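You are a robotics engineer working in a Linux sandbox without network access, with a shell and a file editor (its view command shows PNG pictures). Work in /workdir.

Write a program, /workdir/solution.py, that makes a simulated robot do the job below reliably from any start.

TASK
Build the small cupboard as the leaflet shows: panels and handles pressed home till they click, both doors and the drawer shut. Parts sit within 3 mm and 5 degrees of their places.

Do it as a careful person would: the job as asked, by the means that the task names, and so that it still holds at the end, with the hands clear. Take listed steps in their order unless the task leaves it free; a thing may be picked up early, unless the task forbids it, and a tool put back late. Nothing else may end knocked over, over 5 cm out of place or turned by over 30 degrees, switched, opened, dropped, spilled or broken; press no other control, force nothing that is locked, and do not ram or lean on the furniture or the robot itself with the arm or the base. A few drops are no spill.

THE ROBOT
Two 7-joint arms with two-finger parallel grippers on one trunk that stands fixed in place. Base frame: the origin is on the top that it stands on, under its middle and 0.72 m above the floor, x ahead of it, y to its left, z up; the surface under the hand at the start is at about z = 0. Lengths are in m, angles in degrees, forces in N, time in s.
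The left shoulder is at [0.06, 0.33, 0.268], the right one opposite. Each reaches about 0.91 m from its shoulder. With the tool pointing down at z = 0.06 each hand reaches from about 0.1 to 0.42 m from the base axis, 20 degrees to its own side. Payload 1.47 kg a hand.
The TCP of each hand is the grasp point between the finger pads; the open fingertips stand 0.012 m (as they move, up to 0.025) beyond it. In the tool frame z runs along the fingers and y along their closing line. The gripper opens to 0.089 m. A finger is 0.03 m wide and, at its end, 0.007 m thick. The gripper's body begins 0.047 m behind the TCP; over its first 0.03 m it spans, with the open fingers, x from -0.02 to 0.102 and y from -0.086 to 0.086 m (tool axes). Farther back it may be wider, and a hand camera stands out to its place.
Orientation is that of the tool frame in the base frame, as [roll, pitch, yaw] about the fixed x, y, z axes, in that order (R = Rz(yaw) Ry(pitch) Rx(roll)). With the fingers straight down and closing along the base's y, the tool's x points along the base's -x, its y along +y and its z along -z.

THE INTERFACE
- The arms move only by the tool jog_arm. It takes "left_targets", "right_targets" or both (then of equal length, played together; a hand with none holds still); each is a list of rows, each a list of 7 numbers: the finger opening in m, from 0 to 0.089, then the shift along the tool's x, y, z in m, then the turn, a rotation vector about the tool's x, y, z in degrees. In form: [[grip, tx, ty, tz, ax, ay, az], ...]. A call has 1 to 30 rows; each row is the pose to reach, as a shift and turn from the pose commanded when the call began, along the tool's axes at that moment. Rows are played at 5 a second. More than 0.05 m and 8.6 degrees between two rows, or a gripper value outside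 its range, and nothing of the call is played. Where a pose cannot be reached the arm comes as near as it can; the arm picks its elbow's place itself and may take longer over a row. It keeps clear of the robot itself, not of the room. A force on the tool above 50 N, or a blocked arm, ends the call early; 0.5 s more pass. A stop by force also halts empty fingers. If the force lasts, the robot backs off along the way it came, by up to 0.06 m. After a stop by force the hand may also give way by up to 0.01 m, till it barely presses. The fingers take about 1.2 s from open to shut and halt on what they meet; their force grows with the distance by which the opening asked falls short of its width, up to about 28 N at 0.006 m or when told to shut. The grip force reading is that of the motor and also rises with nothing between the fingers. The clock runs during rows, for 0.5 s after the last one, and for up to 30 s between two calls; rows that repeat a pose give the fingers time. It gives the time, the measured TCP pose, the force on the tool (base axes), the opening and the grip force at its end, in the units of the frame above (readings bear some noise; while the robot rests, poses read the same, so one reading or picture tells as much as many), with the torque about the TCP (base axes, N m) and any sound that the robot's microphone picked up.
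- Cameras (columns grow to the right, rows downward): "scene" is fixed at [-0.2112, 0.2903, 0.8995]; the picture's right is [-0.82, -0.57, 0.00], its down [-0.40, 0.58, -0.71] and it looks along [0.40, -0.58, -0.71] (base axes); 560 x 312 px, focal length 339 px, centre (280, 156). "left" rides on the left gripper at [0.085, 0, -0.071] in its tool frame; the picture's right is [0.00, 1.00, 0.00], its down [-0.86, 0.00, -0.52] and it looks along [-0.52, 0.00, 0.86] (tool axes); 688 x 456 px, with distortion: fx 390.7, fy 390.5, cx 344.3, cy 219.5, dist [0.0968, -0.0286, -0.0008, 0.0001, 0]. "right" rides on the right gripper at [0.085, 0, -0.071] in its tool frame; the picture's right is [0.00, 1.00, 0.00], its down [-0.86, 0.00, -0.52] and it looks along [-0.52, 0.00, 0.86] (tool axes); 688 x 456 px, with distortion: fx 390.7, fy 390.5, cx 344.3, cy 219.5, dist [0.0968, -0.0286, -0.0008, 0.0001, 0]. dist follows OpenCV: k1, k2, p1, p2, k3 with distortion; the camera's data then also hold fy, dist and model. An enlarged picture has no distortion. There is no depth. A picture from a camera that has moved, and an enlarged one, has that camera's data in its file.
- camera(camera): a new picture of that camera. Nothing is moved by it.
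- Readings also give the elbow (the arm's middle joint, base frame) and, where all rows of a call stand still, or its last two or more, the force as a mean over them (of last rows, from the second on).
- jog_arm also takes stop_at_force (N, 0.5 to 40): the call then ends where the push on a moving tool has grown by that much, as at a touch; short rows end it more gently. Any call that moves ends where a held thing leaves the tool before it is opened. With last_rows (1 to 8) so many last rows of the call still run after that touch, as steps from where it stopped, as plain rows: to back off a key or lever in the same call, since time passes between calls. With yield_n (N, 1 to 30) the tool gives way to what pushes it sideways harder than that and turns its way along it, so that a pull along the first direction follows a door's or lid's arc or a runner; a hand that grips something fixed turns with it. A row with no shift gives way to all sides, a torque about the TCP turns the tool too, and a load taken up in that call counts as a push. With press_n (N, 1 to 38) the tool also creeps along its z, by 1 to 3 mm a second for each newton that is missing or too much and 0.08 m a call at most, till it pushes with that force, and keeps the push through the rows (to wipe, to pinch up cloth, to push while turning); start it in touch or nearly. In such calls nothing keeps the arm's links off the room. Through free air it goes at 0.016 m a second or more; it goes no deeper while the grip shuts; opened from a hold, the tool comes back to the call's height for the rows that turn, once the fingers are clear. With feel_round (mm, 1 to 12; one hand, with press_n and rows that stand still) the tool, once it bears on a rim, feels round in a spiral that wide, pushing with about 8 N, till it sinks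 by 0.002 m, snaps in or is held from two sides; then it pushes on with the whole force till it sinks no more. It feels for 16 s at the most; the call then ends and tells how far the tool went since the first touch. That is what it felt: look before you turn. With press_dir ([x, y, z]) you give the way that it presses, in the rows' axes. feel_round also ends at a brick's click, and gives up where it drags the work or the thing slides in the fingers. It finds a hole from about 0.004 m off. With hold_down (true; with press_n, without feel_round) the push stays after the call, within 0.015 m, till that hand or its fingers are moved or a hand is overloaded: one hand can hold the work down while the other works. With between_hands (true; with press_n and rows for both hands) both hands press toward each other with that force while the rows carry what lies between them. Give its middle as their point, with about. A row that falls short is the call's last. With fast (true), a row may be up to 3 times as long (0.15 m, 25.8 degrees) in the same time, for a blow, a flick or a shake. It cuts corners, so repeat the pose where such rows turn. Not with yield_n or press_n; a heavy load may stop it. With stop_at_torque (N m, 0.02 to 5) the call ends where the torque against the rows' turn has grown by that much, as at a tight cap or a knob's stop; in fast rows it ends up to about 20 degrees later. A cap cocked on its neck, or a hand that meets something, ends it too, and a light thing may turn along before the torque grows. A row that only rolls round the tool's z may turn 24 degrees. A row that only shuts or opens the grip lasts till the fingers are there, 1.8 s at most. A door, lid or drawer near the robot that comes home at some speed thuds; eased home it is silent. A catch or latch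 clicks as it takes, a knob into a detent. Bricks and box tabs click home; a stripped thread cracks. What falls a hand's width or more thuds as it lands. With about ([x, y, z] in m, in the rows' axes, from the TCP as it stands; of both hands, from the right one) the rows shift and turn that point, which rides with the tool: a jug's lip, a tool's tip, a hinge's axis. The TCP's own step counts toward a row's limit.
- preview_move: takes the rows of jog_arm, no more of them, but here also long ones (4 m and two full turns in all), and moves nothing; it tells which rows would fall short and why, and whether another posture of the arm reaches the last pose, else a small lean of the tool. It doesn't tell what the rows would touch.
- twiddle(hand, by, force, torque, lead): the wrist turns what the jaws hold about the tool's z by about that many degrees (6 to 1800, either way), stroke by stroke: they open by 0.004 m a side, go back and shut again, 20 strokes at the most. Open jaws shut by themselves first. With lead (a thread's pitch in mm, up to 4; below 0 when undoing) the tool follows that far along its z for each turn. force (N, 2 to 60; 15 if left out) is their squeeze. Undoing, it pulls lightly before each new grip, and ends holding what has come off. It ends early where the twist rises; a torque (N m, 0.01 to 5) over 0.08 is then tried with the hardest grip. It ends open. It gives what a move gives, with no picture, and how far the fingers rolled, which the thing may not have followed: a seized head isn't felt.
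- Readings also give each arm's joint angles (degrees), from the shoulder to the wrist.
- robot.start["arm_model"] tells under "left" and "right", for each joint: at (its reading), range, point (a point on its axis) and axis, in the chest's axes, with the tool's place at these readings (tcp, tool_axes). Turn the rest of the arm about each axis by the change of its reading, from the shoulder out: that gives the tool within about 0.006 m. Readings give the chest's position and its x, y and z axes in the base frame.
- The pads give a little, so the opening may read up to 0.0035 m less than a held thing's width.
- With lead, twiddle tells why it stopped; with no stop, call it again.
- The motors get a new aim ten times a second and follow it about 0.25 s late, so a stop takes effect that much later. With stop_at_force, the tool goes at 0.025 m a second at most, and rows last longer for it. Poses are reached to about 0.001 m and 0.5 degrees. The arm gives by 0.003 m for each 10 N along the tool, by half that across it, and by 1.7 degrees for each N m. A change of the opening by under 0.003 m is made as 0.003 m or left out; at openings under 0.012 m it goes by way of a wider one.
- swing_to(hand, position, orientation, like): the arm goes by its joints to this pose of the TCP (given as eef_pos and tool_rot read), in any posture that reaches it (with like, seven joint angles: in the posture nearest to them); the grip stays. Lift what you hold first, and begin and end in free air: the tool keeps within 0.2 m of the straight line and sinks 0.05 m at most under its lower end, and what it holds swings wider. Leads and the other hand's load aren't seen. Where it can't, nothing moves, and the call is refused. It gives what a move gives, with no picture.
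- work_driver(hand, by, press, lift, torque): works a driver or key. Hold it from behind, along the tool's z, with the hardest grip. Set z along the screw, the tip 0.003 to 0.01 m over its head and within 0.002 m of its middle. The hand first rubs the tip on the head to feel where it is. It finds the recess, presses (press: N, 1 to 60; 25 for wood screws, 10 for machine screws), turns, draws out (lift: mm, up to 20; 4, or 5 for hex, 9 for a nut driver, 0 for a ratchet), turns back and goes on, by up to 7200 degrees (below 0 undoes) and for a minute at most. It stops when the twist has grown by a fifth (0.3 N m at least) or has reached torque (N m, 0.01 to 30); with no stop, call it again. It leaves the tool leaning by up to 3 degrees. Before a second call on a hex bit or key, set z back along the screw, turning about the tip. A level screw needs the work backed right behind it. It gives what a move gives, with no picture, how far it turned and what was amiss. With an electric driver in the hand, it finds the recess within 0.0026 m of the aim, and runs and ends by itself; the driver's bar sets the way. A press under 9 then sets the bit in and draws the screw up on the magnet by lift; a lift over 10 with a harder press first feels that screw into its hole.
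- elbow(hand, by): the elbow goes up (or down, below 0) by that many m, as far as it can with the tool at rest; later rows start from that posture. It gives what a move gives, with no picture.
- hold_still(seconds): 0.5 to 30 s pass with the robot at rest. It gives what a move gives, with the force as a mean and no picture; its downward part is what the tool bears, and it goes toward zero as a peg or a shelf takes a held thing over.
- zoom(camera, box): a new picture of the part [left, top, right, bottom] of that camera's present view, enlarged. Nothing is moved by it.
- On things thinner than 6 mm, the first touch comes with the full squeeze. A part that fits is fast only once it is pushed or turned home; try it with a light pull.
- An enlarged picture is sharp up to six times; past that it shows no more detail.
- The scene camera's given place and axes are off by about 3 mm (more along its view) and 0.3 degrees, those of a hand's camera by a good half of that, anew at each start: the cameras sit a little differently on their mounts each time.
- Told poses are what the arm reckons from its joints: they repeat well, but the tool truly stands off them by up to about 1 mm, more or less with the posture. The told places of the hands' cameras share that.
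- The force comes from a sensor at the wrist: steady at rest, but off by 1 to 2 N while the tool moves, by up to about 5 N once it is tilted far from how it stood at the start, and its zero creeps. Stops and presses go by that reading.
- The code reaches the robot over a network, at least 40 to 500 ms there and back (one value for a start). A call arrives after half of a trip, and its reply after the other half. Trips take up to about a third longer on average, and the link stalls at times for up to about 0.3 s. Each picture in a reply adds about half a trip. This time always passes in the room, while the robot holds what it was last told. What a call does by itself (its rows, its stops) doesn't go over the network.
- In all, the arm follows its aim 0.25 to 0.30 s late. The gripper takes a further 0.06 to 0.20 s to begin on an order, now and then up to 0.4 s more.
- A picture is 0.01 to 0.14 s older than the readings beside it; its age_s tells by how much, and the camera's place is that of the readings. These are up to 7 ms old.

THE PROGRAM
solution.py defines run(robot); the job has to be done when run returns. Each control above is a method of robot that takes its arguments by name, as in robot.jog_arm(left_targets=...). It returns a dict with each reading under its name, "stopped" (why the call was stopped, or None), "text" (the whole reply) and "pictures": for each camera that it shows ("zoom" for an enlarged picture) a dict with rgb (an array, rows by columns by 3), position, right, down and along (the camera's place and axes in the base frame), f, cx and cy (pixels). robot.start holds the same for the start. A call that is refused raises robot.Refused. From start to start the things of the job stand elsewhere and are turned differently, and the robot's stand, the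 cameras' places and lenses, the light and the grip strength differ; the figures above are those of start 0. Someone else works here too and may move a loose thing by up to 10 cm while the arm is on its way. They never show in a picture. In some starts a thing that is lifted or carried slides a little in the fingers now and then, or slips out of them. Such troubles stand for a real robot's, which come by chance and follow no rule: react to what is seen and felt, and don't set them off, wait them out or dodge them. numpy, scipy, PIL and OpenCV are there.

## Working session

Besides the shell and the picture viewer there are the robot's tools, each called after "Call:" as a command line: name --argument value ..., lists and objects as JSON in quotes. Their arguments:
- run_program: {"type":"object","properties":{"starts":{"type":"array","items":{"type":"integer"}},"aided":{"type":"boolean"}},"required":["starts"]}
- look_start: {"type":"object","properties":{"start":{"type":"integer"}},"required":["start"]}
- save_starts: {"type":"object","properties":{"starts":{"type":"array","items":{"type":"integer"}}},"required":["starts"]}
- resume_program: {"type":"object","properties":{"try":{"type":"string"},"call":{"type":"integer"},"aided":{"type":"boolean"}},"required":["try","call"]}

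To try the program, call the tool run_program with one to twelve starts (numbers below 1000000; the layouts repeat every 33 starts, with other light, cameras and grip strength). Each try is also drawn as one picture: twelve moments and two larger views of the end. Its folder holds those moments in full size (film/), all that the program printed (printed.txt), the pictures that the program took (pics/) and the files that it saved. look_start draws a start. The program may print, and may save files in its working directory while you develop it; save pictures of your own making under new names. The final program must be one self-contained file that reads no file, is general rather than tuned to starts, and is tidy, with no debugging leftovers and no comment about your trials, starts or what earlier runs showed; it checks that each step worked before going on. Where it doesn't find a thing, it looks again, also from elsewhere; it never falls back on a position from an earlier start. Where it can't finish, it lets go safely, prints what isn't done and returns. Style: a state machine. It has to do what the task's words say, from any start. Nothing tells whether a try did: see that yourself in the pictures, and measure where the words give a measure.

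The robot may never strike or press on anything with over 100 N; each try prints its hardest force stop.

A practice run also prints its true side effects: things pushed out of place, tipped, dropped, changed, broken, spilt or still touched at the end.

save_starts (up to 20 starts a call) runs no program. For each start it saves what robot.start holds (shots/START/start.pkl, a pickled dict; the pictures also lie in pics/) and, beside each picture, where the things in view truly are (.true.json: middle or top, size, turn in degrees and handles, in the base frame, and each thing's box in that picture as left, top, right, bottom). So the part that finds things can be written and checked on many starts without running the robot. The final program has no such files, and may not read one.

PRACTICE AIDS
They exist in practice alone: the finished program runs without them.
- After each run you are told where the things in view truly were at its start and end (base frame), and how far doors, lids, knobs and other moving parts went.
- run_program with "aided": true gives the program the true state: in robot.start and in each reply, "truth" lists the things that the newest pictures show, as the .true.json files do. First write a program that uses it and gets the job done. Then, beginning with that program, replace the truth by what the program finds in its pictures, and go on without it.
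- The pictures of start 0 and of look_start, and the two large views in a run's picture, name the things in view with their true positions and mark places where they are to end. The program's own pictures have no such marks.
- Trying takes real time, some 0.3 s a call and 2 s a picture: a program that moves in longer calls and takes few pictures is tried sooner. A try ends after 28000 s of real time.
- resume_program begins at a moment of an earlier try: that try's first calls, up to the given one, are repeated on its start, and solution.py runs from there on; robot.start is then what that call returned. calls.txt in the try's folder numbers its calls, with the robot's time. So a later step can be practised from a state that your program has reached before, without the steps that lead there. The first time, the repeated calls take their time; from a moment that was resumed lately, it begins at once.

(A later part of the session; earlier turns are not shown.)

```bash
cd /workdir; cat src/08_plan.py; cat dev/hooks.py dev/mk.sh
```

```text
# ---------------------------------------------------------------- the leaflet's steps, and which hand takes what

@dataclass(eq=False)
class Step:
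    """A part's seat in the cupboard, the way to it (shifts in the cupboard's axes), the hardest push
    that it may need, and the points of the part on which fingertips can press it home."""
    kind: Kind
    seat: np.ndarray
    way: tuple
    push: float = 0.0
    spots: tuple = ()


def steps_of_leaflet():
    def panels(back, side, z, top):
        spots = [(0, 0, top + 8)]
        return [Step(back, mm(0, 52, z), (mm(z=35), mm(z=14)), 32, spots)] + [
            Step(side, mm(82 * s, 0, z) @ turn("z", 90), (mm(0, -7, top + 30), mm(0, -7, 14), mm(z=14)), 32, spots)
            for s in BOTH]

    return [*panels(TALL_BACK, TALL_SIDE, 22, 100),
            *[Step(kind, mm(43 * s, -53, 22), (mm(3 * s, -7, 130), mm(3 * s, -7, 14), mm(z=14)))
              for kind, s in zip((LEFT_DOOR, RIGHT_DOOR), BOTH)],
            *[Step(CLIP, mm(25.75 * s, -53, 102.4), (mm(z=50), mm(z=26)), 32, [(0, 0, 18)]) for s in BOTH],
            Step(SHELF, mm(z=122), (mm(z=35), mm(z=14)), 42, [(0, 30, 30), (-75, 0, 22), (75, 0, 22)]),
            *panels(LOW_BACK, LOW_SIDE, 144, 55),
            Step(TOP, mm(z=199), (mm(z=35), mm(z=14)), 42, [(0, 45, 14), (-72, 0, 14), (72, 0, 14)]),
            Step(HANDLE, mm(z=223), (mm(z=35), mm(z=14)), 25, [(0, 0, 40), (-30, 0, 40), (30, 0, 40)]),
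            Step(DRAWER, mm(0, -95, 144), (mm(0, -88, 25), mm(0, -80, 1.5)))]


@dataclass
class Move:
    """One carry: of what, by which arm and grasp, from which posture to which, and to where."""
    thing: Thing
    arm: Arm
    grasp: Grasp
    taking: np.ndarray
    putting: np.ndarray
    goal: np.ndarray
    cost: float
    final: bool = False


LOW = (mm(z=8),)


class Planner(Sight):
    """Chooses arms and grasps, and places to set a part down where it has to be taken anew."""

    def holds(self, thing, pose, way=(mm(z=60),)):
        """The arms and grasps that can take or leave a thing at a pose, each with its cost and posture."""
        result = {}
        for arm in self.arms:
            obstacles = self.obstacles(arm, [thing], planning=True)
            if clearance(moved(thing.kind.shape.solids, way[0] @ pose), obstacles) < 5 * MM:
                continue
            for index, grasp in enumerate(thing.kind.grasps):
                tool, hand = pose @ grasp.tool, hand_solids(grasp.opening)
                poses = [tool, tool @ mm(z=-25), tool @ mm(z=-50), *[T @ tool for T in way[::-1]]]
                solids = moved(hand, poses)
                if lowest(solids) > 0.5 * MM and clearance(solids, obstacles) > 0.5 * MM:
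                    loaded = np.vstack([hand, moved(thing.kind.shape.solids, inverse(grasp.tool))])
                    chain = self.follow(arm, [tool, *poses[2:]], loaded, obstacles)
                    if chain:
                        result[arm, index] = (grasp.cost + max(map(strain, chain)), chain[0])
        return result

    def layovers(self, thing):
        """Poses in which a part can be left for a while: in a free pocket, or on bare table."""
        taken = [other.pocket for other in self.standing([thing]) if other.pocket is not None]
        poses = [self.insert.pose @ pocket @ twin for kind, pocket in POCKETS for twin in (np.eye(4), *HALF_TURN)
                 if kind is thing.kind and not any(pocket is other for other in taken)]
        if thing.kind is HANDLE and self.cupboard.kind.shape.bounds[1, 2] > 0.2:
            poses += [self.cupboard.pose @ turn("z", yaw) @ mm(0, 74 if yaw % 180 else 44, 213) @ twin
                      for yaw in (0, 90, 180, 270) for twin in HANDLE.twins]
        grid, bare = self.bare
        radius = np.linalg.norm(np.ptp(thing.kind.shape.bounds, axis=0)) / 2
        spots = grid[cv2.distanceTransform(np.pad(bare[1:-1, 1:-1], 1), cv2.DIST_L2, 5) * CELL > radius]
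        spots = spots[distances(spots, np.vstack([t.solids for t in self.standing([thing])])).min(1) > radius + 0.01]
        reaches = [np.linalg.norm(spots[:, :2] - arm.shoulder[:2], axis=1) for arm in self.arms]
        for index in {np.argmin(cost) for cost in (*[abs(r - 0.38) for r in reaches], np.maximum(*reaches)) if len(cost)}:
            for rest, yaw in product(thing.kind.rests(), range(0, 360, 45)):
                poses.append(flat(*spots[index, :2], yaw) @ frame(-apply(rest, thing.kind.shape.middle) * [1, 1, 0]) @ rest)
        return poses

    def pocket_at(self, kind, pose):
        """The pocket in which a part stands at this pose, or None."""
        return next((pocket for own, pocket in POCKETS
                     if own is kind and gap(self.insert.pose @ pocket, pose)[0] < 0.01), None)

    def seats(self, thing, step):
        """The ways of holding a part at its seat, for each of the turns that leave it the same."""
        axes = frame(rotation=self.cupboard.pose[:3, :3])
        way = [axes @ T @ inverse(axes) for T in step.way]
        poses = [self.cupboard.pose @ step.seat @ twin for twin in thing.kind.twins]
        return [(pose, self.holds(thing, pose, way)) for pose in poses]

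    def cheapest(self, thing, holds, targets):
        """The easiest carry from a set of holds to one of the (pose, holds) targets, or None."""
        moves = [Move(thing, arm, thing.kind.grasps[index], joints, there[arm, index][1], pose,
                      cost + there[arm, index][0] + 0.2 * (arm is not self.cupboard.seen_by))
                 for pose, there in targets for (arm, index), (cost, joints) in holds.items() if (arm, index) in there]
        return min(moves, key=lambda move: move.cost, default=None)

    def plan(self, thing, step):
        """The next carry that brings a part towards its seat."""
        here, targets, stations = self.holds(thing, thing.pose), self.seats(thing, step), []
        if move := self.make_way(thing, step, least(targets)):
            return move
        for hops in range(4):
            if move := self.cheapest(thing, here, targets):
                return replace(move, final=hops == 0)
            stations = stations or [(pose, self.holds(thing, pose)) for pose in self.layovers(thing)]
            targets = [(pose, {key: (cost + move.cost, joints) for key, (cost, joints) in holds.items()})
                       for pose, holds in stations if (move := self.cheapest(thing, holds, targets))]
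        raise Trouble(f"no hand can bring the {thing.kind.name} to its seat")

    def cramped(self):
        """How much too near the cupboard stands to a shoulder, which would sweep over it."""
        footprint = moved(PLAIN_BOARD.shape.solids, self.cupboard.pose)
        return max(0, 0.165 - distances(np.array([around(arm, 0, 0) for arm in self.arms]), footprint).min())

    def make_way(self, thing, step, effort):
        """The smallest move of the cupboard after which the work on it is easy, or at least possible; or None."""
        cupboard, start = self.cupboard, self.cupboard.pose
        if effort < np.inf and (effort + 30 * self.cramped() < 1.5 or step.kind in (RIGHT_DOOR, CLIP, SHELF)):
            return None
        here, obstacles = self.holds(cupboard, start, LOW), self.obstacles(self.left, [cupboard], planning=True)
        shifts, best, tries = np.arange(-4, 5) * 0.025, (np.inf if effort == np.inf else 1.0, None), 60
        changes = sorted(product(shifts, shifts, (0, -20, 20, -45, 45, -90, 90)),
                         key=lambda change: np.hypot(*change[:2]) / 0.04 + abs(change[2]) / 30)
        for x, y, yaw in changes[1:] if here else ():
            cupboard.pose = goal = shift(x, y) @ start @ turn("z", yaw)
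            way = [mm(z=10) @ T for T in line(start, goal, 0.01)]
            if 30 * self.cramped() + 0.2 < best[0] and clearance(moved(cupboard.kind.shape.solids, way), obstacles) > 5 * MM:
                bother, tries = least(self.seats(thing, step)) + 30 * self.cramped(), tries - 1
                if bother < best[0] and (move := self.cheapest(cupboard, here, [(goal, self.holds(cupboard, goal, LOW))])):
                    best = bother, move
                if best[0] < 1 or (tries < 0 and best[0] < np.inf):
                    break
        cupboard.pose = start
        return best[1]


def least(targets):
    """The lowest cost among (pose, holds) pairs."""
    return min((cost for _, holds in targets for cost, _ in holds.values()), default=np.inf)


def assembly(members):
    """The cupboard as far as it is built. It can be lifted by the parts that are snapped into it."""
    holds = [replace(grasp, tool=seat @ grasp.tool) for kind, seat in members
             if kind not in (LEFT_DOOR, RIGHT_DOOR, CLIP, DRAWER) for grasp in kind.grasps if grasp.tool[2, 2] < -0.8]
    return Kind("cupboard", joined(members), holds)




# ======== dev hooks
import pickle, time, sys, traceback
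np.set_printoptions(precision=1,suppress=True,linewidth=200)
LOG=[]; CLOCK=[0]; TRUTH=[None]; VERB=[1]
def show(T): return '%.1f %.1f %.1f y%.1f t%.1f'%(*(T[:3,3]*1000),yaw_of(T),tilt_of(T))
def d6(T): return '%s %s'%(T[:3,3]*1000,np.degrees(rotation_vector(T)))
class Spy:
    def __init__(s,r): s.r=r; s.start=r.start; s.Refused=r.Refused; s.n=0
    def __getattr__(s,name):
        def f(**k):
            try: x=getattr(s.r,name)(**k)
            except s.r.Refused as e: print('   REFUSED',name,str(e)[:200]); raise
            s.n+=1; CLOCK[0]=x.get('clock',CLOCK[0]); CLOCK[1:]=[s.n]
            if x.get('truth'): TRUTH[0]=x['truth']
            return x
        return f
_call=Arm._call
def call(s,control,**k):
    n=len(s.heard)
    try: _call(s,control,**k)
    finally:
        st=[f.name for f in traceback.extract_stack()]; who=[n for n in st if n in('press','lower','fit_clip','slide_drawer','poke','put_down')]
        new=len(s.heard)>n
        if who and ('press' in who or who[-1] in('fit_clip','slide_drawer') or 'feel' in st) or s.stopped or new:
            print('   #%d %s %s z%.1f F%s w%.1f %s %s'%(CLOCK[1],s.side[0],who[-1] if who else st[-4],s.pose[2,3]*1000,s.force,s.width*1000,(s.stopped or '').replace('stopped in row','row').replace(' (%s hand)'%s.side,'').split('changed by as')[0].replace('the force on the tool ','F')[:70],s.heard[n:] or ''))
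Arm._call=call
_view=World.view
def view(s,arm,points=None):
    v=_view(s,arm,points); v.n=len(LOG); who=[f.name for f in traceback.extract_stack()][-3:-1]
    LOG.append(dict(n=v.n,call=CLOCK[1],who=who,side=arm.side,pose=arm.pose,width=arm.width,png=cv2.imencode('.png',v.rgb)[1],told=v.told,f=v.focal,centre=v.centre,blind=cv2.imencode('.png',np.uint8(v.blind))[1],lens=(arm.lens.mount.copy(),arm.lens.balance),truth=TRUTH[0],
        load=arm.load and (arm.load.thing.kind.name,arm.load.seat),things=[(t.kind.name,t.pose) for t in s.standing()],members=[(k.name,T) for k,T in s.members],fits=[]))
    return v
World.view=view
_fit=fit
def fit(shape,pose,views,*a,**k):
    T,q=_fit(shape,pose,views,*a,**k); who=traceback.extract_stack()[-2].name
    if who=='calibrate': print('  v%d %s %s q%.2f'%(views[-1].n,who,d6(inverse(pose)@T),q),views[0].lens.mount*1000)
    return T,q
_refit=refit
def refit(shape,pose,views,*a,**k):
    T,q=_refit(shape,pose,views,*a,**k); who=traceback.extract_stack()[-2].name
    LOG[views[-1].n]['fits'].append((T,q,pose))
    if who!='observe': print('  v%d %s %s q%.2f'%(views[-1].n,who,d6(inverse(pose)@T),q))
    return T,q
_observe=Sight.observe
def observe(s,thing,arm):
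    old=thing.pose; r=_observe(s,thing,arm); T,q,_=max(LOG[-1]['fits'],key=lambda f:f[1])
    key={'cupboard':'plinth','plinth':'plinth','left door':'pink','right door':'pink','tall side':'tall side','door handle':'door handle'}.get(thing.kind.name,thing.kind.name)
    c=apply(T,[0,0,0] if thing is s.cupboard else thing.kind.shape.middle); tt=min([t for t in TRUTH[0] or [] if key in t['name']],key=lambda t:np.linalg.norm(c-t['centre']),default=None)
    err='' if tt is None else 'err %s %.1f'%((T[:3,:3].T@(c-tt['centre']))[:2]*1000,(yaw_of(T)-tt['yaw']+45)%90-45)
    print('  v%d %s observe %s %s q%.2f %s %s'%(len(LOG)-1,arm.side[0],thing.kind.name,d6(inverse(old)@T),q,err,'' if r else 'NOT SEEN')); return r
Sight.observe=observe
_cand=Sight.candidates
def candidates(s,kinds,views,*a,**k):
    r=_cand(s,kinds,views,*a,**k); print('  v%d cand'%views[-1].n,' | '.join('%.2f %s %.0f,%.0f,%.0f'%(m,t.kind.name[:6],*t.pose[:2,3]*1000,yaw_of(t.pose))+('t%.0f'%tilt_of(t.pose) if tilt_of(t.pose)>1 else '') for m,t in r[:5])); return r
Sight.candidates=candidates
_plan=Planner.plan
def plan(s,thing,step):
    m=_plan(s,thing,step); print('#%d t%.0f PLAN %s %s g%d cost %.1f final %s q %s -> %s'%(CLOCK[1],CLOCK[0],m.thing.kind.name,m.arm.side,[g is m.grasp for g in m.thing.kind.grasps].index(True),m.cost,m.final,np.int32(m.taking),np.int32(m.putting))); return m
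Planner.plan=plan
_height=Arm.height
_feel=Arm.feel
def feel(s,*a,**k):
    r=_feel(s,*a,**k); f=sys._getframe(1)
    if f.f_code.co_name=='lower': print('      h%.1f'%(s.height(f.f_locals['goal'])*1000),(f.f_locals['x'],f.f_locals['y']))
    return r
Arm.feel=feel
_run=run
def run(robot):
    t=time.time(); c=time.process_time(); real=sys.stdout; sys.stdout=open('out.txt','w',buffering=1)
    try: _run(Spy(robot))
    except Exception: traceback.print_exc(file=sys.stdout)
    finally:
        pickle.dump(LOG,open('log.pkl','wb')); print('END calls',CLOCK[1],'clock %.0f real %.0f cpu %.0f views %d'%(CLOCK[0],time.time()-t,time.process_time()-c,len(LOG)))
        sys.stdout=real; L=open('out.txt').read().splitlines(); print('in',sum(' is in.' in l for l in L),'troubles',sum('Trouble' in l for l in L),L[-2][:90],L[-1][4:])
# ---- checkpoints for resume_program
import io, os
def _ids():
    g={'K'+k.name:k for k in globals().values() if isinstance(k,Kind)}
    g.update({'P%d'%i:p for i,(k,p) in enumerate(POCKETS)}); return g
def save_state(b):
    ids={id(v):k for k,v in _ids().items()}
    class P(pickle.Pickler):
        def persistent_id(s,o):
            if isinstance(o,Spy): return 'robot'
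            if isinstance(o,Kind) and o.name=='cupboard': return 'Kplinth'
            if isinstance(o,Step): return 'step'
            return ids.get(id(o))
        def reducer_override(s,o):
            if type(o).__name__ in('Thing','Arm','Lens','Load','Grasp','Move'): return dict,(),None,None,iter([('_cls',type(o).__name__),*o.__dict__.items()])
            return NotImplemented
    d={k:v for k,v in b.__dict__.items() if k not in('move','parked','look_around')}; d['_n']=len(b.steps); d['_parked']=[b.parked[a] for a in b.arms]
    P(open('state_%d.pkl'%CLOCK[1],'wb')).dump(d)
def load_state(b,robot,path):
    ids=_ids(); ids['robot']=robot; ids['step']=None
    class U(pickle.Unpickler):
        def persistent_load(s,k): return ids[k]
    memo={}
    def conv(o):
        if id(o) in memo: return memo[id(o)]
        if isinstance(o,dict) and '_cls' in o:
            r=memo[id(o)]=object.__new__(globals()[o['_cls']]); r.__dict__.update({k:conv(v) for k,v in o.items() if k!='_cls'}); return r
        if isinstance(o,(list,tuple)): return type(o)(conv(x) for x in o)
        return o
    raw=U(open(path,'rb')).load(); d={k:conv(v) for k,v in raw.items()}
    n=d.pop('_n'); parked=d.pop('_parked'); d['steps']=b.steps[len(b.steps)-n:]; fresh=b.arms; parked=[b.parked[a] for a in fresh]; b.__dict__.update(d); b.parked=dict(zip(b.arms,parked))
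    for a,f in zip(b.arms,fresh): a.__dict__={**f.__dict__,**a.__dict__}
    if len(b.members)>1: b.cupboard.kind=assembly(b.members)
_choose=Builder.choose
def choose(s):
    if not any(a.load for a in s.arms): save_state(s)
    return _choose(s)
Builder.choose=choose
RESUME=None
_init=Builder.__init__
def init(s,robot):
    if not RESUME: return _init(s,robot)
    now=robot.start; robot.start=pickle.load(open('/workdir/shots/0/start.pkl','rb')); _init(s,robot); robot.start=now
    load_state(s,robot,RESUME); robot.n=int(RESUME.split('_')[-1][:-4]); CLOCK[1:]=[robot.n]; s.look_around=lambda: s.choose
Builder.__init__=init
_check=Builder.check
def check(s):
    name=s.step.kind.name; seat=s.step.seat; r=_check(s); T=TRUTH[0] or []
    p=[t for t in T if 'plinth' in t['name']]
    if p:
        P=flat(*p[0]['centre'][:2],p[0]['yaw']); print('   truth: cup',(s.cupboard.pose-P)[:2,3]*1000,'%.1f'%wrap(yaw_of(s.cupboard.pose)-yaw_of(P)),'|',' | '.join('%s %s y%d t%d'%(t['name'].replace('small ','').replace('cupboard ','')[:9],apply(inverse(P),t['centre'])*1000,wrap(t['yaw']-p[0]['yaw']),t['tilt']) for t in T if np.linalg.norm(np.subtract(t['centre'],p[0]['centre'])[:2])<.11 and (name.replace('left ','').replace('right ','') in t['name'] or 'pink' in t['name'] and abs(wrap(t['yaw']-p[0]['yaw']))>1)))
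    return r
Builder.check=check
#!/bin/bash
# mk.sh : dev build ; mk.sh final : clean build ; mk.sh RUNPREFIX CALL : dev build that resumes from runs/RUN*/state_CALL.pkl
cd /workdir
if [ "$1" = final ]; then cat src/0*.py > solution.py; else cat src/0*.py dev/hooks.py > solution.py
if [ -n "$2" ]; then echo "RESUME='$(ls /workdir/runs/$1*/state_$2.pkl)'" >> solution.py; tail -1 solution.py; fi; fi
python -m py_compile solution.py && rm -rf __pycache__ && wc -l solution.py
```

```bash
cd /workdir; cat src/09_build.py
```

```text
# ---------------------------------------------------------------- handling the parts

ENTERED = 6.5 * MM
AROUND = ((0, 0), (0, 1.3), (0, -1.3), (1.5, 0), (-1.5, 0))


class Hands(Planner):
    """Takes, puts down and presses."""

    def take(self, move):
        """Looks at the thing from above its grasp, grips it and lifts it clear."""
        thing, arm, grasp = move.thing, move.arm, move.grasp
        arm.grip(grasp.opening)
        for _ in range(2):
            expected = thing.pose
            self.approach(arm, thing, grasp, move.taking)
            if not self.observe(thing, arm):
                self.find(thing)
                raise Trouble(f"the {thing.kind.name} was not where it had been")
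            if gap(expected, thing.pose)[0] < 6 * MM:
                break
        tool = thing.pose @ grasp.tool
        above = thing.corners[:, 2].max() + 8 * MM - lowest(moved(arm.hand(), tool))
        near = tool @ shift(z=-np.clip(above / max(-tool[2, 2], 0.5), 0.015, 0.05))
        arm.settle(near)
        if arm.feel(frame((arm.aim - near)[:3, 3]) @ tool, 4, 4 * MM) and gap(arm.pose, tool)[0] > 2.5 * MM:
            arm.slide(near)
            raise Trouble(f"something is in the way of the fingers at the {thing.kind.name}")
        arm.grip(0)
        if abs(arm.width - grasp.width) > 3 * MM:
            arm.grip(grasp.opening)
            arm.slide(near)
            raise Trouble(f"the fingers missed the {thing.kind.name}")
        off = inverse(arm.pose) @ tool
        seat = shift(off[0, 3], 0, off[2, 3]) @ turn("y", np.degrees(rotation_vector(off)[1])) @ inverse(grasp.tool)
        arm.load = Load(thing, grasp, seat, thing.pose)
        if thing is self.cupboard:
            arm.slide(LOW[0] @ arm.aim, 2 * MM)
        else:
            way = thing.pose[:3, 2] if thing.pocket is not None else UP
            arm.slide(frame(way * 0.035) @ arm.aim, 8 * MM)
        thing.pocket = None

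    def approach(self, arm, thing, grasp, joints):
        """Goes to where the camera sees the thing well: backed off from the grasp, and beside a thin thing."""
        tool, hand = thing.pose @ grasp.tool, arm.hand()
        size = np.ptp(apply(inverse(tool), thing.corners)[:, :2], axis=0)
        obstacles = self.obstacles(arm, planning=True)
        aside = np.sign(self.insert.pose[:3, 1] @ tool[:3, 1]) * 0.06 * (size[1] < 0.025 < size[0] / 2)
        for back, side in product((0.085 + 0.7 * size.min(), 0.085, 0.05), (-aside, aside, 0)):
            pose = tool @ shift(0, side, -back)
            chain = self.follow(arm, [tool, tool @ shift(z=-back / 2), pose], hand, obstacles, joints)
            if chain and clearance(moved(hand, pose), obstacles) > (5 * MM if side else 0):
                return self.travel(arm, pose, chain[-1])
        raise Trouble(f"the {arm.side} arm cannot get at the {thing.kind.name}")

    def look_across(self, arm):
        """Has the other camera measure how far the load has slid between the fingers."""
        load, other = arm.load, self.other(arm)
        shape, pose = load.thing.kind.shape, arm.pose @ load.seat
        middle, obstacles, hand = apply(pose, shape.middle), self.obstacles(other), hand_solids(WIDE)
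        body, offers = np.vstack([arm.links(arm.joints), MAST]), []
        for azimuth, tilt, distance in product(range(0, 360, 15), (70, 55), (0.27, 0.36, 0.48)):
            vantage = looking(middle, distance, azimuth, tilt)
            eye = (vantage @ CAMERA)[:3, 3]
            facing = abs(unit(eye - middle) @ arm.pose[:3, 1])
            if (facing > 0.45 and distances(np.linspace(middle, eye, 12)[1:], body).min() > 0.04
                    and clearance(moved(hand, vantage), obstacles) > 0.03
                    and (chain := self.follow(other, [vantage], hand, obstacles))):
                offers.append((strain(chain[0]) + distance - 4 * facing, vantage, chain[0]))
        other.grip(WIDE)
        for _, vantage, joints in sorted(offers, key=lambda offer: offer[0])[:6]:
            with suppress(Trouble):
                self.travel(other, vantage, joints, alone=False)
                break
        else:
            raise Trouble(f"the {load.thing.kind.name} cannot be looked at from the side")
        corners = apply(pose, shape.corners)
        view = self.view(other, corners + 0.02 * unit(corners - middle))
        self.park(other)
        others = self.blockers(load.thing) + [(Shape(*finger_pieces(arm.width)), arm.pose)]
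        slides = [mm(x, 0, z) @ turn("y", angle) for angle, x, z in product((0, -7, 7, -15, 15), (0, -7, 7), (0, 6, 12))]
        found, share = refit(shape, pose, [view], others, (1, 0.05, 1, 0, 1, 0), slides, arm.pose @ mm(z=12))
        if share < 0.55:
            raise Trouble(f"the {load.thing.kind.name} is not to be made out in the fingers")
        seat = inverse(arm.pose) @ found
        seat = shift(y=(load.seat - seat)[1, 3]) @ seat
        if np.abs(apply(seat, shape.corners) - apply(load.seat, shape.corners)).max() > 2.5 * MM:
            load.seat = seat

    def lower(self, arm, goal, shifts=AROUND[:1]):
        """Lets the load sink to the goal, shifted this way and that till it gets there. Gives what the
        force read before the touch, or None."""
        for x, y in shifts:
            arm.settle(arm.holding(mm(z=14) @ goal @ mm(x, y)))
            rest, arm.heard = arm.force, []
            for force in (3.5, 6, 8):
                touched = arm.feel(shift(z=-arm.height(goal) - 5 * MM) @ arm.aim, force)
                if not touched or not 2.5 * MM < arm.height(goal) < ENTERED:
                    break
            if touched and arm.height(goal) < ENTERED:
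                return rest
        arm.slide(mm(z=14 - arm.height(goal) / MM) @ arm.aim)
        return None

    def let_go(self, arm):
        """Opens the fingers and backs off."""
        load, arm.load = arm.load, None
        load.thing.pose, load.thing.seen_by = arm.pose @ load.seat, None
        arm.grip(load.grasp.opening)
        arm.slide(arm.aim @ mm(z=-50), 10 * MM)

    def put_down(self, arm, goal, joints):
        """Sets the load down on the table, in a pocket or on the cupboard."""
        thing = arm.load.thing
        pocket = self.pocket_at(thing.kind, goal)
        if thing is self.cupboard:
            arm.slide(arm.holding(LOW[0] @ goal), 8 * MM)
        else:
            self.travel(arm, arm.holding(mm(z=50) @ goal), joints)
            arm.feel(arm.holding(mm(z=16) @ goal), 5, 5 * MM)
        if pocket is None:
            arm.feel(arm.holding(mm(z=-4) @ goal), 2.5)
        elif self.lower(arm, goal, AROUND[:3]) is None:
            arm.slide(arm.holding(mm(z=130) @ goal))
            self.look_across(arm)
            arm.feel(arm.holding(mm(z=16) @ goal), 5, 5 * MM)
            if self.lower(arm, goal, AROUND) is None:
                raise Trouble(f"the {thing.kind.name} does not go into its pocket")
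        self.let_go(arm)
        thing.pose, thing.pocket = shift(*(thing.pose - goal)[:2, 3]) @ goal, pocket

    def press(self, arm, way, most, rest):
        """Pushes ever harder till it clicks, keeps the push straight, and eases it again. `rest` is what
        the force read before the touch."""
        start = arm.pose
        for force in np.linspace(most / 5, most, 5):
            if "snap" in arm.heard or gap(arm.pose, start)[0] > 12 * MM:
                break
            missing = -way * force - (arm.force - rest)
            arm.slide(frame(-arm.give((missing + way * (missing @ way)) / 2)) @ arm.aim, MM)
        arm.slide(frame(arm.give(arm.force - rest)) @ arm.aim)
        return "snap" in arm.heard

    def poke(self, tools, way, most, run=8 * MM):
        """Presses with shut fingers from the best of these poses, and tells whether it clicked."""
        hand, offers = hand_solids(0), []
        for arm, tool in product(self.arms, tools):
            obstacles, poses = self.obstacles(arm, planning=True), [frame(-way * d) @ tool for d in (0.012, 0.004, -run)]
            if clearance(moved(hand, poses[:2]), obstacles) > MM and (chain := self.follow(arm, poses, hand, obstacles)):
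                effort = strain(chain[0]) + np.abs(chain[0] - arm.joints).max() / 200 + (arm is not self.cupboard.seen_by)
                offers.append((effort, arm, poses, chain[0]))
        if not offers:
            raise Trouble("no hand can get there to press")
        _, arm, (start, _, end), joints = min(offers, key=lambda offer: offer[0])
        arm.grip(0)
        self.travel(arm, start, joints)
        arm.settle(start)
        rest, arm.heard = arm.force, []
        clicked = (arm.feel(end, 4) and self.press(arm, way, most, rest)) or "snap" in arm.heard
        arm.slide(frame(-way * 0.012) @ arm.aim)
        return clicked


def fingertip(point, yaws, leans=(0,)):
    """Poses in which the shut fingers point down at a frame's origin."""
    return [point @ turn("z", yaw) @ DOWN @ turn("x", lean) @ shift(z=-fingertips(0)) for yaw in yaws for lean in leans]


# ---------------------------------------------------------------- the state machine

class Builder(Hands):
    """Each state is a method that does its part of the work and gives the next state."""

    def __init__(self, robot):
        super().__init__(robot)
        self.steps = steps_of_leaflet()
        self.members = [(PLINTH, np.eye(4))]
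        self.move = self.twin = None
        self.clicked = False
        self.troubles = self.misses = 0

    def run(self):
        state = self.look_around
        while state:
            try:
                state = state()
            except Trouble as trouble:
                print(f"Trouble: {trouble}.")
                self.troubles += 1
                state = self.recover if self.troubles < 4 else None

    @property
    def step(self):
        return self.steps[0]

    def seat(self, offset=np.eye(4)):
        """Where the part is to go, moved by `offset` in the cupboard's axes."""
        return self.cupboard.pose @ offset @ self.step.seat @ self.twin

    def look_around(self):
        for attempt in range(3):
            if not (missing := self.survey(attempt)):
                return self.choose
        print("Not found:", ", ".join(missing))
        return None

    def choose(self):
        if not self.steps:
            return self.finish
        things = [thing for thing in self.things if thing.kind is self.step.kind]
        seat = (self.cupboard.pose @ self.step.seat)[:3, 3]
        thing = min(things, key=lambda t: (not t.lost, t.pocket is not None, np.linalg.norm(t.middle - seat)))
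        for lost in (self.cupboard, thing):
            if lost.lost:
                self.find(lost)
        self.move = self.plan(thing, self.step)
        return self.measure

    def measure(self):
        """Has the hand that is to carry the part measure where it comes from and where it goes."""
        move = self.move
        for arm in (self.other(move.arm), move.arm):
            self.calibrate(arm)
        racked = move.thing.pocket is not None or self.pocket_at(move.thing.kind, move.goal) is not None
        for base, needed in ((self.insert, racked), (self.cupboard, move.final)):
            arm = move.arm if self.vantages(base, [move.arm]) else self.other(move.arm)
            if needed and base.seen_by is not arm:
                self.inspect(base, arm)
                return self.choose
        return self.fetch

    def fetch(self):
        move = self.move
        turned = inverse(self.cupboard.pose @ self.step.seat) @ move.goal
        self.twin, self.misses = min(move.thing.kind.twins, key=lambda twin: gap(twin, turned)[1]), 0
        self.take(move)
        return self.bring if move.final else self.lay_over

    def lay_over(self):
        self.put_down(self.move.arm, self.move.goal, self.move.putting)
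        return self.choose

    def bring(self):
        arm = self.move.arm
        self.travel(arm, arm.holding(self.seat(self.step.way[0])), self.move.putting)
        for offset in self.step.way[1:]:
            if arm.feel(arm.holding(self.seat(offset)), 5, 5 * MM):
                return self.realign
        return {CLIP: self.fit_clip, DRAWER: self.slide_drawer}.get(self.step.kind, self.insert_part)

    def realign(self):
        """After a miss: backs the part out and measures it anew against the cupboard."""
        arm = self.move.arm
        self.misses += 1
        back = self.seat(self.step.way[0])[:3, 3] - (arm.pose @ arm.load.seat)[:3, 3]
        for share in ([1, 1, 0], [0, 0, 1]):
            arm.slide(frame(back * share) @ arm.aim, 0.015)
        if self.misses > 3 or self.step.kind not in RACKED:
            raise Trouble(f"the {self.step.kind.name} does not go into its seat")
        self.look_across(arm)
        self.inspect(self.cupboard, arm)
        return self.bring

    def insert_part(self):
        arm, step = self.move.arm, self.step
        rest = self.lower(arm, self.seat(), AROUND[:1] if step.kind in RACKED and not self.misses else AROUND)
        if rest is None:
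            return self.realign
        self.clicked = step.push and self.press(arm, -UP, step.push, rest)
        if not self.clicked and arm.height(self.seat()) > 3 * MM:
            return self.realign
        self.let_go(arm)
        return self.press_home

    def fit_clip(self):
        """The clip goes in tipped, till its low end meets the notch's end, and is then brought level."""
        arm, step = self.move.arm, self.step
        side = np.sign(step.seat[0, 3])
        pivot = step.seat @ mm(18 * side, 0, 13)

        def tipped(x, z, angle):
            return arm.holding(self.seat(mm(x * side, 0, z) @ pivot @ turn("y", angle * side) @ inverse(pivot)))

        arm.settle(tipped(-2, 22, 8))
        rest, arm.heard = arm.force, []
        if arm.feel(tipped(-2, 2.5, 8), 3):
            return self.realign
        arm.jog([tipped(*row) for row in ((-1, 2.5, 8), (0.3, 2.5, 8), (1.5, 2.5, 8), (1.5, 2.5, 6), (1.5, 2.5, 4),
                                          (1, 2.5, 2), (0.5, 2.5, 0), (0, 2.5, 0), (0, 2.5, 0))], stop_at_force=8)
        arm.feel(tipped(0, -2, 0), 4)
        if arm.height(self.seat()) > 3.5 * MM:
            return self.realign
        self.clicked = self.press(arm, -UP, step.push, rest)
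        self.let_go(arm)
        return self.press_home

    def slide_drawer(self):
        arm = self.move.arm
        arm.settle(arm.holding(self.seat(self.step.way[-1])))
        if arm.feel(arm.holding(self.seat(mm(z=1))), 6, 5 * MM):
            return self.realign
        self.let_go(arm)
        pull = self.cupboard.pose @ self.step.seat @ mm(0, -19.5 - 15.5, 18)
        self.poke([tool for lean in (20, 45) for tool in fingertip(pull @ mm(0, 8, 6) @ turn("x", lean), (0, 90, 180, 270))],
                  self.cupboard.pose[:3, 1], 12, 42 * MM)
        self.step.seat = mm(0, -57.5, 144)
        self.clicked = True
        return self.check

    def press_home(self):
        step = self.step
        self.move.thing.pose = self.cupboard.pose @ step.seat
        for spot in step.spots:
            if not self.clicked:
                self.clicked = self.poke(fingertip(self.move.thing.pose @ mm(*spot), (0, 90, 180, 270)), -UP, step.push)
        return self.check

    def check(self):
        self.things.remove(self.move.thing)
        self.members.append((self.step.kind, self.step.seat))
        self.cupboard.kind = assembly(self.members)
        print(f"The {self.step.kind.name} is in.", self.clicked)
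        self.steps.pop(0)
        self.troubles = 0
        self.inspect(self.cupboard, self.move.arm)
        return self.choose

    def recover(self):
        for arm in self.arms:
            if arm.load:
                arm.slide(mm(z=30) @ arm.aim)
                self.put_down(arm, arm.load.origin, self.move.taking)
        return self.choose

    def finish(self):
        for arm in self.arms:
            self.park(arm)


def run(robot):
    Builder(robot).run()
```

Call:
run_program --starts '[104,112,125,101]' --aided true

```text
start 104: the program ran to its end; ended at 634 s after 311 calls; force stops 0; side effects: mc handle0 is still touched; picture: runs/026_start104/film.png
truly, at the start (base frame, m): small cupboard plinth middle [0.249, -0.073, 0.014], turned -69.0 degrees; left small pink door middle [0.293, 0.246, 0.065], turned -90.0 degrees; right small pink door middle [0.292, 0.122, 0.065], turned -90.0 degrees; small drawer middle [0.367, -0.533, 0.027], turned 114.0 degrees; tall back panel middle [0.402, 0.183, 0.066], turned -90.0 degrees; tall side panel middle [0.348, 0.246, 0.066], turned 180.0 degrees; tall side panel middle [0.347, 0.122, 0.066], turned 180.0 degrees; door handle middle [0.149, -0.227, 0.009], turned 21.0 degrees; door handle middle [0.199, -0.358, 0.009], turned 20.0 degrees; small cupboard shelf middle [0.438, -0.067, 0.015], turned -92.0 degrees; low back panel middle [0.237, 0.185, 0.044], turned -90.0 degrees; low side panel middle [0.183, 0.247, 0.044], turned 180.0 degrees; low side panel middle [0.182, 0.123, 0.044], turned 180.0 degrees; small cupboard top middle [0.408, -0.301, 0.016], turned -113.0 degrees; carrying handle middle [0.194, -0.506, 0.008], turned 74.0 degrees; small cupboard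 leaflet middle [0.669, 0.059, 0.133], turned -89.0 degrees
truly, at the end (base frame, m): small cupboard plinth middle [0.251, -0.07, 0.014], turned -70.0 degrees; left small pink door middle [0.186, -0.048, 0.071], turned -70.0 degrees; right small pink door middle [0.216, -0.128, 0.071], turned -70.0 degrees; small drawer middle [0.367, -0.533, 0.027], turned 114.0 degrees; tall back panel middle [0.3, -0.052, 0.072], turned -70.0 degrees; tall side panel middle [0.223, 0.007, 0.072], turned -69.0 degrees; door handle middle [0.186, -0.066, 0.157], turned -70.0 degrees; door handle middle [0.199, -0.358, 0.009], turned 20.0 degrees; small cupboard shelf middle [0.438, -0.067, 0.015], turned -92.0 degrees; low back panel middle [0.24, 0.185, 0.044], turned -90.0 degrees; low side panel middle [0.186, 0.247, 0.044], turned 180.0 degrees; low side panel middle [0.185, 0.123, 0.044], turned 180.0 degrees; small cupboard top middle [0.408, -0.301, 0.016], turned -113.0 degrees; packing insert middle [0.296, 0.184, 0.014], turned -90.0 degrees
in 5 troubles 4 Trouble: the door handle does not go into its seat. calls 303 clock 634 real 1072 cpu 57 views 35

start 112: the program ran to its end; ended at 1290 s after 598 calls; force stops 0; side effects: none; picture: runs/026_start112/film.png
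truly, at the start (base frame, m): small cupboard plinth middle [0.244, 0.103, 0.014], turned -164.0 degrees; left small pink door middle [0.379, 0.434, 0.065], turned -95.0 degrees; right small pink door middle [0.368, 0.311, 0.065], turned -95.0 degrees; small drawer middle [0.472, -0.32, 0.027], turned -153.0 degrees; tall back panel middle [0.483, 0.363, 0.066], turned -95.0 degrees; tall side panel middle [0.434, 0.429, 0.066], turned 175.0 degrees; tall side panel middle [0.423, 0.306, 0.066], turned 175.0 degrees; door handle middle [0.146, -0.235, 0.009], turned -3.0 degrees; door handle middle [0.176, -0.292, 0.009], turned -73.0 degrees; small cupboard shelf middle [0.233, -0.108, 0.015], turned 159.0 degrees; low back panel middle [0.319, 0.378, 0.044], turned -95.0 degrees; low side panel middle [0.27, 0.445, 0.044], turned 175.0 degrees; low side panel middle [0.258, 0.321, 0.044], turned 175.0 degrees; small cupboard top middle [0.434, 0.043, 0.016], turned 93.0 degrees; carrying handle middle [0.193, -0.442, 0.008], turned 29.0 degrees; packing insert middle [0.374, 0.373, 0.014], turned -95.0 degrees
truly, at the end (base frame, m): small cupboard plinth middle [0.257, 0.044, 0.014], turned -169.0 degrees; left small pink door middle [0.288, 0.104, 0.071], turned -169.0 degrees; right small pink door middle [0.204, 0.088, 0.071], turned -169.0 degrees; small drawer middle [0.234, 0.213, 0.042], turned -84.0 degrees; tall back panel middle [0.267, -0.007, 0.072], turned -169.0 degrees; tall side panel middle [0.176, 0.028, 0.072], turned 11.0 degrees; tall side panel middle [0.337, 0.059, 0.072], turned 12.0 degrees; small cupboard shelf middle [0.257, 0.044, 0.137], turned -169.0 degrees; low back panel middle [0.267, -0.007, 0.171], turned -169.0 degrees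; small cupboard top middle [0.257, 0.044, 0.214], turned -169.0 degrees; carrying handle middle [0.257, 0.044, 0.243], turned -169.0 degrees
in 14 troubles 3 Trouble: the cupboard was not where it had been. calls 594 clock 1290 real 2060 cpu 201 views 73

start 125: the program ran to its end; ended at 735 s after 390 calls; force stops 0; side effects: mc door1 is still touched; picture: runs/026_start125/film.png
truly, at the start (base frame, m): small cupboard plinth middle [0.211, -0.001, 0.014], turned -153.0 degrees; left small pink door middle [0.297, 0.368, 0.065], turned -76.0 degrees; right small pink door middle [0.326, 0.248, 0.065], turned -76.0 degrees; small drawer middle [0.489, -0.304, 0.027], turned 80.0 degrees; tall back panel middle [0.418, 0.334, 0.066], turned -76.0 degrees; tall side panel middle [0.35, 0.381, 0.066], turned -166.0 degrees; tall side panel middle [0.379, 0.261, 0.066], turned -166.0 degrees; door handle middle [0.173, -0.222, 0.009], turned -53.0 degrees; door handle middle [0.283, -0.392, 0.009], turned 149.0 degrees; small cupboard shelf middle [0.297, -0.233, 0.015], turned -95.0 degrees; low back panel middle [0.258, 0.295, 0.044], turned -76.0 degrees; low side panel middle [0.219, 0.222, 0.044], turned -166.0 degrees; small cupboard top middle [0.453, -0.074, 0.016], turned -89.0 degrees; carrying handle middle [0.142, -0.418, 0.008], turned 9.0 degrees; small cupboard leaflet middle [0.663, 0.069, 0.133], turned -88.0 degrees; packing insert middle [0.311, 0.308, 0.014], turned -76.0 degrees
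truly, at the end (base frame, m): small cupboard plinth middle [0.213, 0.0, 0.014], turned -153.0 degrees; right small pink door middle [0.328, 0.253, 0.081], turned -76.0 degrees; small drawer middle [0.489, -0.304, 0.027], turned 80.0 degrees; tall back panel middle [0.236, -0.047, 0.072], turned -153.0 degrees; tall side panel middle [0.14, -0.037, 0.072], turned -153.0 degrees; tall side panel middle [0.286, 0.037, 0.072], turned -153.0 degrees; door handle middle [0.173, -0.222, 0.009], turned -53.0 degrees; door handle middle [0.283, -0.392, 0.009], turned 149.0 degrees; small cupboard shelf middle [0.297, -0.233, 0.015], turned -95.0 degrees; low side panel middle [0.193, 0.343, 0.044], turned -166.0 degrees; low side panel middle [0.222, 0.222, 0.044], turned -166.0 degrees; small cupboard top middle [0.453, -0.074, 0.016], turned -89.0 degrees; carrying handle middle [0.142, -0.418, 0.008], turned 9.0 degrees; packing insert middle [0.314, 0.308, 0.014], turned -76.0 degrees; small cupboard leaflet middle [0.663, 0.069, 0.133], turned -88.0 degrees
in 4 troubles 4 Trouble: the right door does not go into its pocket. calls 390 clock 735 real 1288 cpu 75 views 37

start 101: the program ran to its end; ended at 961 s after 472 calls; force stops 0; side effects: none; picture: runs/026_start101/film.png
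truly, at the start (base frame, m): small cupboard plinth middle [0.352, 0.123, 0.014], turned -179.0 degrees; left small pink door middle [0.311, 0.48, 0.065], turned -63.0 degrees; right small pink door middle [0.368, 0.369, 0.065], turned -63.0 degrees; small drawer middle [0.548, -0.344, 0.027], turned -52.0 degrees; tall back panel middle [0.438, 0.474, 0.066], turned -63.0 degrees; tall side panel middle [0.36, 0.505, 0.066], turned -153.0 degrees; tall side panel middle [0.417, 0.394, 0.066], turned -153.0 degrees; door handle middle [0.218, -0.382, 0.009], turned 25.0 degrees; small cupboard shelf middle [0.235, -0.207, 0.015], turned -159.0 degrees; low back panel middle [0.29, 0.399, 0.044], turned -63.0 degrees; low side panel middle [0.213, 0.43, 0.044], turned -153.0 degrees; low side panel middle [0.27, 0.319, 0.044], turned -153.0 degrees; small cupboard top middle [0.475, -0.125, 0.016], turned -91.0 degrees; carrying handle middle [0.323, -0.05, 0.008], turned 29.0 degrees; small cupboard leaflet middle [0.664, 0.022, 0.133], turned -90.0 degrees; packing insert middle [0.34, 0.424, 0.014], turned -63.0 degrees
truly, at the end (base frame, m): small cupboard plinth middle [0.352, 0.123, 0.014], turned -179.0 degrees; left small pink door middle [0.394, 0.177, 0.071], turned -179.0 degrees; right small pink door middle [0.48, 0.281, 0.042], turned 24.0 degrees; small drawer middle [0.548, -0.344, 0.027], turned -52.0 degrees; tall back panel middle [0.353, 0.071, 0.072], turned 1.0 degrees; tall side panel middle [0.27, 0.122, 0.072], turned 1.0 degrees; tall side panel middle [0.434, 0.125, 0.072], turned -179.0 degrees; door handle middle [0.211, -0.444, 0.009], turned -127.0 degrees; door handle middle [0.218, -0.382, 0.009], turned 25.0 degrees; small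 cupboard shelf middle [0.235, -0.207, 0.015], turned -159.0 degrees; low back panel middle [0.29, 0.399, 0.044], turned -63.0 degrees; low side panel middle [0.269, 0.319, 0.044], turned -153.0 degrees; small cupboard top middle [0.475, -0.125, 0.016], turned -91.0 degrees; carrying handle middle [0.323, -0.05, 0.008], turned 29.0 degrees; folded green t-shirt middle [0.317, 0.794, 0.034], turned -89.0 degrees; folded green t-shirt middle [0.32, 0.798, 0.014], turned -91.0 degrees
in 4 troubles 5 Trouble: the right door is not to be found. calls 472 clock 961 real 1468 cpu 127 views 86
```

```bash
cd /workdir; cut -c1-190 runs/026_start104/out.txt
```

```text
  v4 cand 0.71 rack 294,186,-90 | 0.34 rack 293,185,90
  v4 cand 0.80 drawer 408,-516,114 | 0.34 drawer 313,-559,-66 | 0.22 drawer 369,-267,-114 | 0.21 drawer 314,-72,111
  v4 cand 0.96 carryi 178,-499,74t97 | 0.74 carryi 173,-488,157t97 | 0.39 carryi 216,-509,-104t97 | 0.38 carryi 219,-492,74 | 0.38 carryi 219,-492,-106
  v4 cand 0.93 door h 192,-358,19 | 0.91 door h 143,-223,21 | 0.74 door h 197,-349,-34 | 0.67 door h 151,-219,-53 | 0.64 door h 188,-354,97
  v4 cand 0.87 board 441,-66,88 | 0.87 board 441,-66,-92 | 0.79 board 412,-302,67 | 0.79 board 412,-302,-113 | 0.77 board 252,-71,111
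  v5 cand 0.96 shelf 438,-67,-92 | 0.84 top 441,-67,-92 | 0.81 shelf 438,-67,88 | 0.58 plinth 438,-67,-92 | 0.58 plinth 438,-67,88
  v6 cand 0.82 top 408,-300,-113 | 0.56 top 408,-300,67 | 0.40 plinth 406,-299,-113 | 0.39 plinth 406,-299,67
  v7 cand 0.97 plinth 248,-73,-69 | 0.75 plinth 248,-73,111
#30 t83 PLAN tall back left g3 cost 0.3 final True q [ 22  -6   0 146   0  40 -67] -> [ 58   6   0 130   0  43 -10]
  v11 calibrate [0.8 2.3 0. ] [0.  0.  0.1] q0.93 [ 1.3 -0.6 -2.6 -2.9  0.3 -1.3]
  v15 calibrate [-1.1 -0.8  0. ] [ 0.   0.  -0.1] q0.90 [ 0.3 -0.9 -0.5 -1.7 -0.4 -0.6]
  v16 l observe insert [0.7 5.3 0. ] [ 0.   0.  -0.3] q0.81 err [-1.1  7.4] -0.6 
#55 t133 PLAN tall back left g3 cost 0.1 final True q [ 22  -5   0 145   0  40 -67] -> [ 58   6   0 130   0  43 -11]
  v17 l observe tall back [-0.  -0.5  0. ] [ 3.4 -0.  -0.1] q1.00 err [-1.   3.9] -0.7 
   #70 l lower z113.5 F[-0.5 -0.2  0.4] w10.0 row 10: F 
      h1.0 (0, 0)
   #71 l press z113.3 F[0.1 0.  5.3] w10.0  
   #72 l press z112.4 F[-0.2 -1.6  9.8] w10.0  ['snap']
   #73 l press z112.6 F[ 0.  -0.1 -3.3] w10.0  
The tall back is in. True
  v18 l observe cupboard [1.1 0.  0. ] [ 0.   0.  -0.2] q0.91 err [-0.3  1.4] -0.4 
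   truth: cup [1.2 0.8] -0.4 | tall back [ 0.8 52.2 72. ] y0 t0
#78 t178 PLAN tall side left g3 cost 0.1 final True q [ 35  -9   0 149   0  40 -55] -> [ 63  -9   0 148   0  41  84]
  v19 l observe tall side [ 0.3 -2.7  0. ] [ 0.  -0.  -0.1] q0.97 err [-0.2  1. ] -0.7 
   #94 l lower z114.3 F[-0.2  0.1  0.1] w10.0 row 9: F 
      h1.4 (0, 0)
   #95 l press z114.1 F[ 0.1 -0.5  5.2] w10.0  
   #96 l press z113.2 F[ 0.1 -0.4 11.1] w10.0  ['snap']
   #97 l press z113.2 F[ 0.1 -0.5 -2. ] w10.0  
The tall side is in. True
  v20 l observe cupboard [-0.9  0.7  0. ] [ 0.   0.  -0.6] q0.88 err [0.3 0.5] 0.0 
   truth: cup [ 0.6 -0.1] 0.0 | tall side [-81.9   0.   72. ] y1 t0
#102 t224 PLAN tall side left g3 cost 0.2 final True q [ 15 -20   0 159   0  41 -74] -> [ 65  18   0 113   0  48  85]
  v21 l observe tall side [-0.4 -1.8  0. ] [ 0.8 -0.  -0. ] q0.74 err [-0.9  1.5] -0.7 
   #116 l lower z114.1 F[ 0.1 -0.1  0.4] w10.0 row 9: F 
      h1.5 (0, 0)
   #117 l press z113.9 F[-0.2 -0.1  6.4] w10.0  
   #118 l press z112.5 F[ 0.1 -0.8 10.3] w10.0  ['snap']
   #119 l press z112.4 F[-1.2 -0.2 -1.1] w10.0  
The tall side is in. True
  v22 l observe cupboard [-0.8  1.3  0. ] [0.  0.  0.7] q0.84 err [0.1 0.5] -0.2 
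   truth: cup [0.6 0.1] -0.2 | tall side [82.3 -0.5 72. ] y-1 t0 | tall side [-81.3   0.2  72. ] y0 t0
#124 t272 PLAN left door left g3 cost 0.2 final True q [ 19 -33   0 168   0  44 -71] -> [ 71  -2   0 141   0  41   2]
  v23 l observe left door [ 0.9 -3.9  0. ] [-0.3  0.  -0.3] q0.94 err [-0.2  0.2] -0.9 
   #141 l lower z114.8 F[-0.1 -0.2 -0.3] w10.0 row 8: F 
      h4.3 (0, 0)
   #142 l lower z110.7 F[-0.2  0.   0.4] w10.0 row 6: F 
      h0.2 (0, 0)
The left door is in. 0.0
  v24 l observe cupboard [-0.1  1.   0. ] [ 0.   0.  -0.4] q0.79 err [0.  1.6] -0.6 
   truth: cup [1.5 0.5] -0.6 | left pink [-42.5 -52.2  71. ] y0 t0
#148 t320 PLAN right door left g3 cost 0.1 final True q [ 40 -17   0 157   0  40 -49] -> [ 71  11   0 122   0  45   1]
  v25 l observe right door [-4.  -3.6  0. ] [-0.4  0.   0. ] q0.64 err [-5.1  0.3] -0.6 
   #162 l lower z118.5 F[0.2 0.  0.8] w10.0 row 6: F 
      h8.2 (0, 0)
  v26 look_across [ 5.6 -0.2 -0.9] [-0.  -0.1 -0. ] q0.96
  v27 l observe cupboard [-0.3  0.2  0. ] [0. 0. 0.] q0.79 err [-0.3  1.8] -0.6 
   #182 l lower z118.3 F[-0.1  0.2  1. ] w10.0 row 6: F 
      h7.1 (0, 0)
   #185 l lower z118.6 F[-0.3  0.1  1. ] w10.0 row 6: F 
      h7.4 (0, 1.3)
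   #187 l lower z110.2 F[ 0.4 -0.4  0.4] w10.0 row 10: F 
      h-1.0 (0, -1.3)
The right door is in. 0.0
  v28 l observe cupboard [-1.6  0.4  0. ] [ 0.   0.  -0.4] q0.63 err [-1.   1.8] 0.1 
   truth: cup [1.4 1.5] 0.1 | left pink [-42.9 -53.6  71. ] y0 t0 | right pin [ 42.5 -52.7  71. ] y0 t0
#193 t409 PLAN door handle right g5 cost 1.7 final True q [  89  -10  -30  166  166  -23 -129] -> [ 63 -26   0 158   0  47 133]
  v29 r observe cupboard [ 2.1 -0.3  0. ] [ 0.  0. -0.] q0.90 err [1.2 1.5] 0.1 
#201 t429 PLAN door handle right g5 cost 1.5 final True q [  89  -10  -30  166  166  -23 -129] -> [ 63 -26   0 158   0  47 133]
  v30 r observe door handle [6.1 1.7 0. ] [ 0.   0.  -0.6] q0.99 err [1.5 0.3] -0.3 
  v31 r observe door handle [-0.  -0.1  0. ] [0. 0. 0.] q0.99 err [1.5 0.1] -0.3 
   REFUSED swing_to it found no way there; nothing moved
   REFUSED swing_to it found no way there; nothing moved
   #219 r fit_clip z159.6 F[0.3 0.2 0.7] w16.5  
   #220 r fit_clip z159.1 F[0.3 0.1 0.3] w16.5  
   #221 r fit_clip z156.2 F[0.3 0.1 0.4] w16.5  
   #222 r fit_clip z153.4 F[ 0.4 -0.1  0.2] w16.5  
   #223 r fit_clip z152.3 F[ 0.1 -0.1  0.7] w16.5 row 4: F 
Trouble: the door handle does not go into its seat.
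   #229 r put_down z47.9 F[ 0.1 -0.1  0.3] w16.5  
   #230 r put_down z32.0 F[0.3 0.  0.4] w16.5 row 10: F 
#232 t491 PLAN door handle right g5 cost 1.6 final True q [ 107  -12  -45  166  157  -24 -117] -> [ 63 -26   0 158   0  47 133]
  v32 r observe door handle [-0.  -0.4  0. ] [ 0.   0.  -0.6] q0.99 err [ 1.2 -0.4] -0.9 
   REFUSED swing_to it found no way there; nothing moved
   REFUSED swing_to it found no way there; nothing moved
   #245 r fit_clip z160.3 F[0.1 0.1 0.4] w16.5  
   #246 r fit_clip z160.4 F[0.1 0.2 0.2] w16.5  
   #247 r fit_clip z154.2 F[0.1 0.1 0.2] w16.5  
   #248 r fit_clip z151.8 F[0.2 0.2 0.2] w16.5  
   #249 r fit_clip z148.6 F[0.2 0.1 0.8] w16.5 row 4: F 
Trouble: the door handle does not go into its seat.
   #255 r put_down z48.3 F[0.2 0.  0.1] w16.5  
   #256 r put_down z35.7 F[ 0.  -0.4  0.9] w16.5 row 8: F 
#258 t544 PLAN door handle right g5 cost 1.6 final True q [ 107  -12  -45  166  157  -24 -117] -> [ 63 -26   0 158   0  47 133]
  v33 r observe door handle [ 0.6 -0.2  0. ] [ 0.   0.  -0.2] q0.99 err [ 1.1 -0.4] -0.2 
   REFUSED swing_to it found no way there; nothing moved
   REFUSED swing_to it found no way there; nothing moved
   #271 r fit_clip z159.3 F[0.2 0.  0.2] w16.5  
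   #272 r fit_clip z159.3 F[ 0.1 -0.2  0.2] w16.5  
   #273 r fit_clip z155.6 F[0.1 0.1 0.2] w16.5  
   #274 r fit_clip z153.2 F[ 0.3 -0.1  0.1] w16.5  
   #275 r fit_clip z151.8 F[ 0.4 -0.3  0.6] w16.5 row 3: F 
Trouble: the door handle does not go into its seat.
   #281 r put_down z47.5 F[ 0.3 -0.3  0.2] w16.5  
   #282 r put_down z31.6 F[0.1 0.1 0.8] w16.5 row 10: F 
#284 t597 PLAN door handle right g5 cost 1.6 final True q [ 106  -12  -45  166  158  -24 -117] -> [ 63 -26   0 158   0  47 133]
  v34 r observe door handle [ 0.  -0.3  0. ] [ 0.   0.  -0.4] q0.99 err [ 2. -0.] -0.5 
   REFUSED swing_to it found no way there; nothing moved
   REFUSED swing_to it found no way there; nothing moved
   #297 r fit_clip z159.5 F[0.1 0.2 0.1] w16.5  
   #298 r fit_clip z159.4 F[0.1 0.1 0. ] w16.5  
   #299 r fit_clip z154.4 F[0.2 0.1 0.3] w16.5  
   #300 r fit_clip z152.3 F[0.  0.4 1.1] w16.5  
   #301 r fit_clip z152.3 F[ 0.2 -0.2  0.8] w16.5 row 3: F 
Trouble: the door handle does not go into its seat.
END calls 303 clock 634 real 1072 cpu 57 views 35
```

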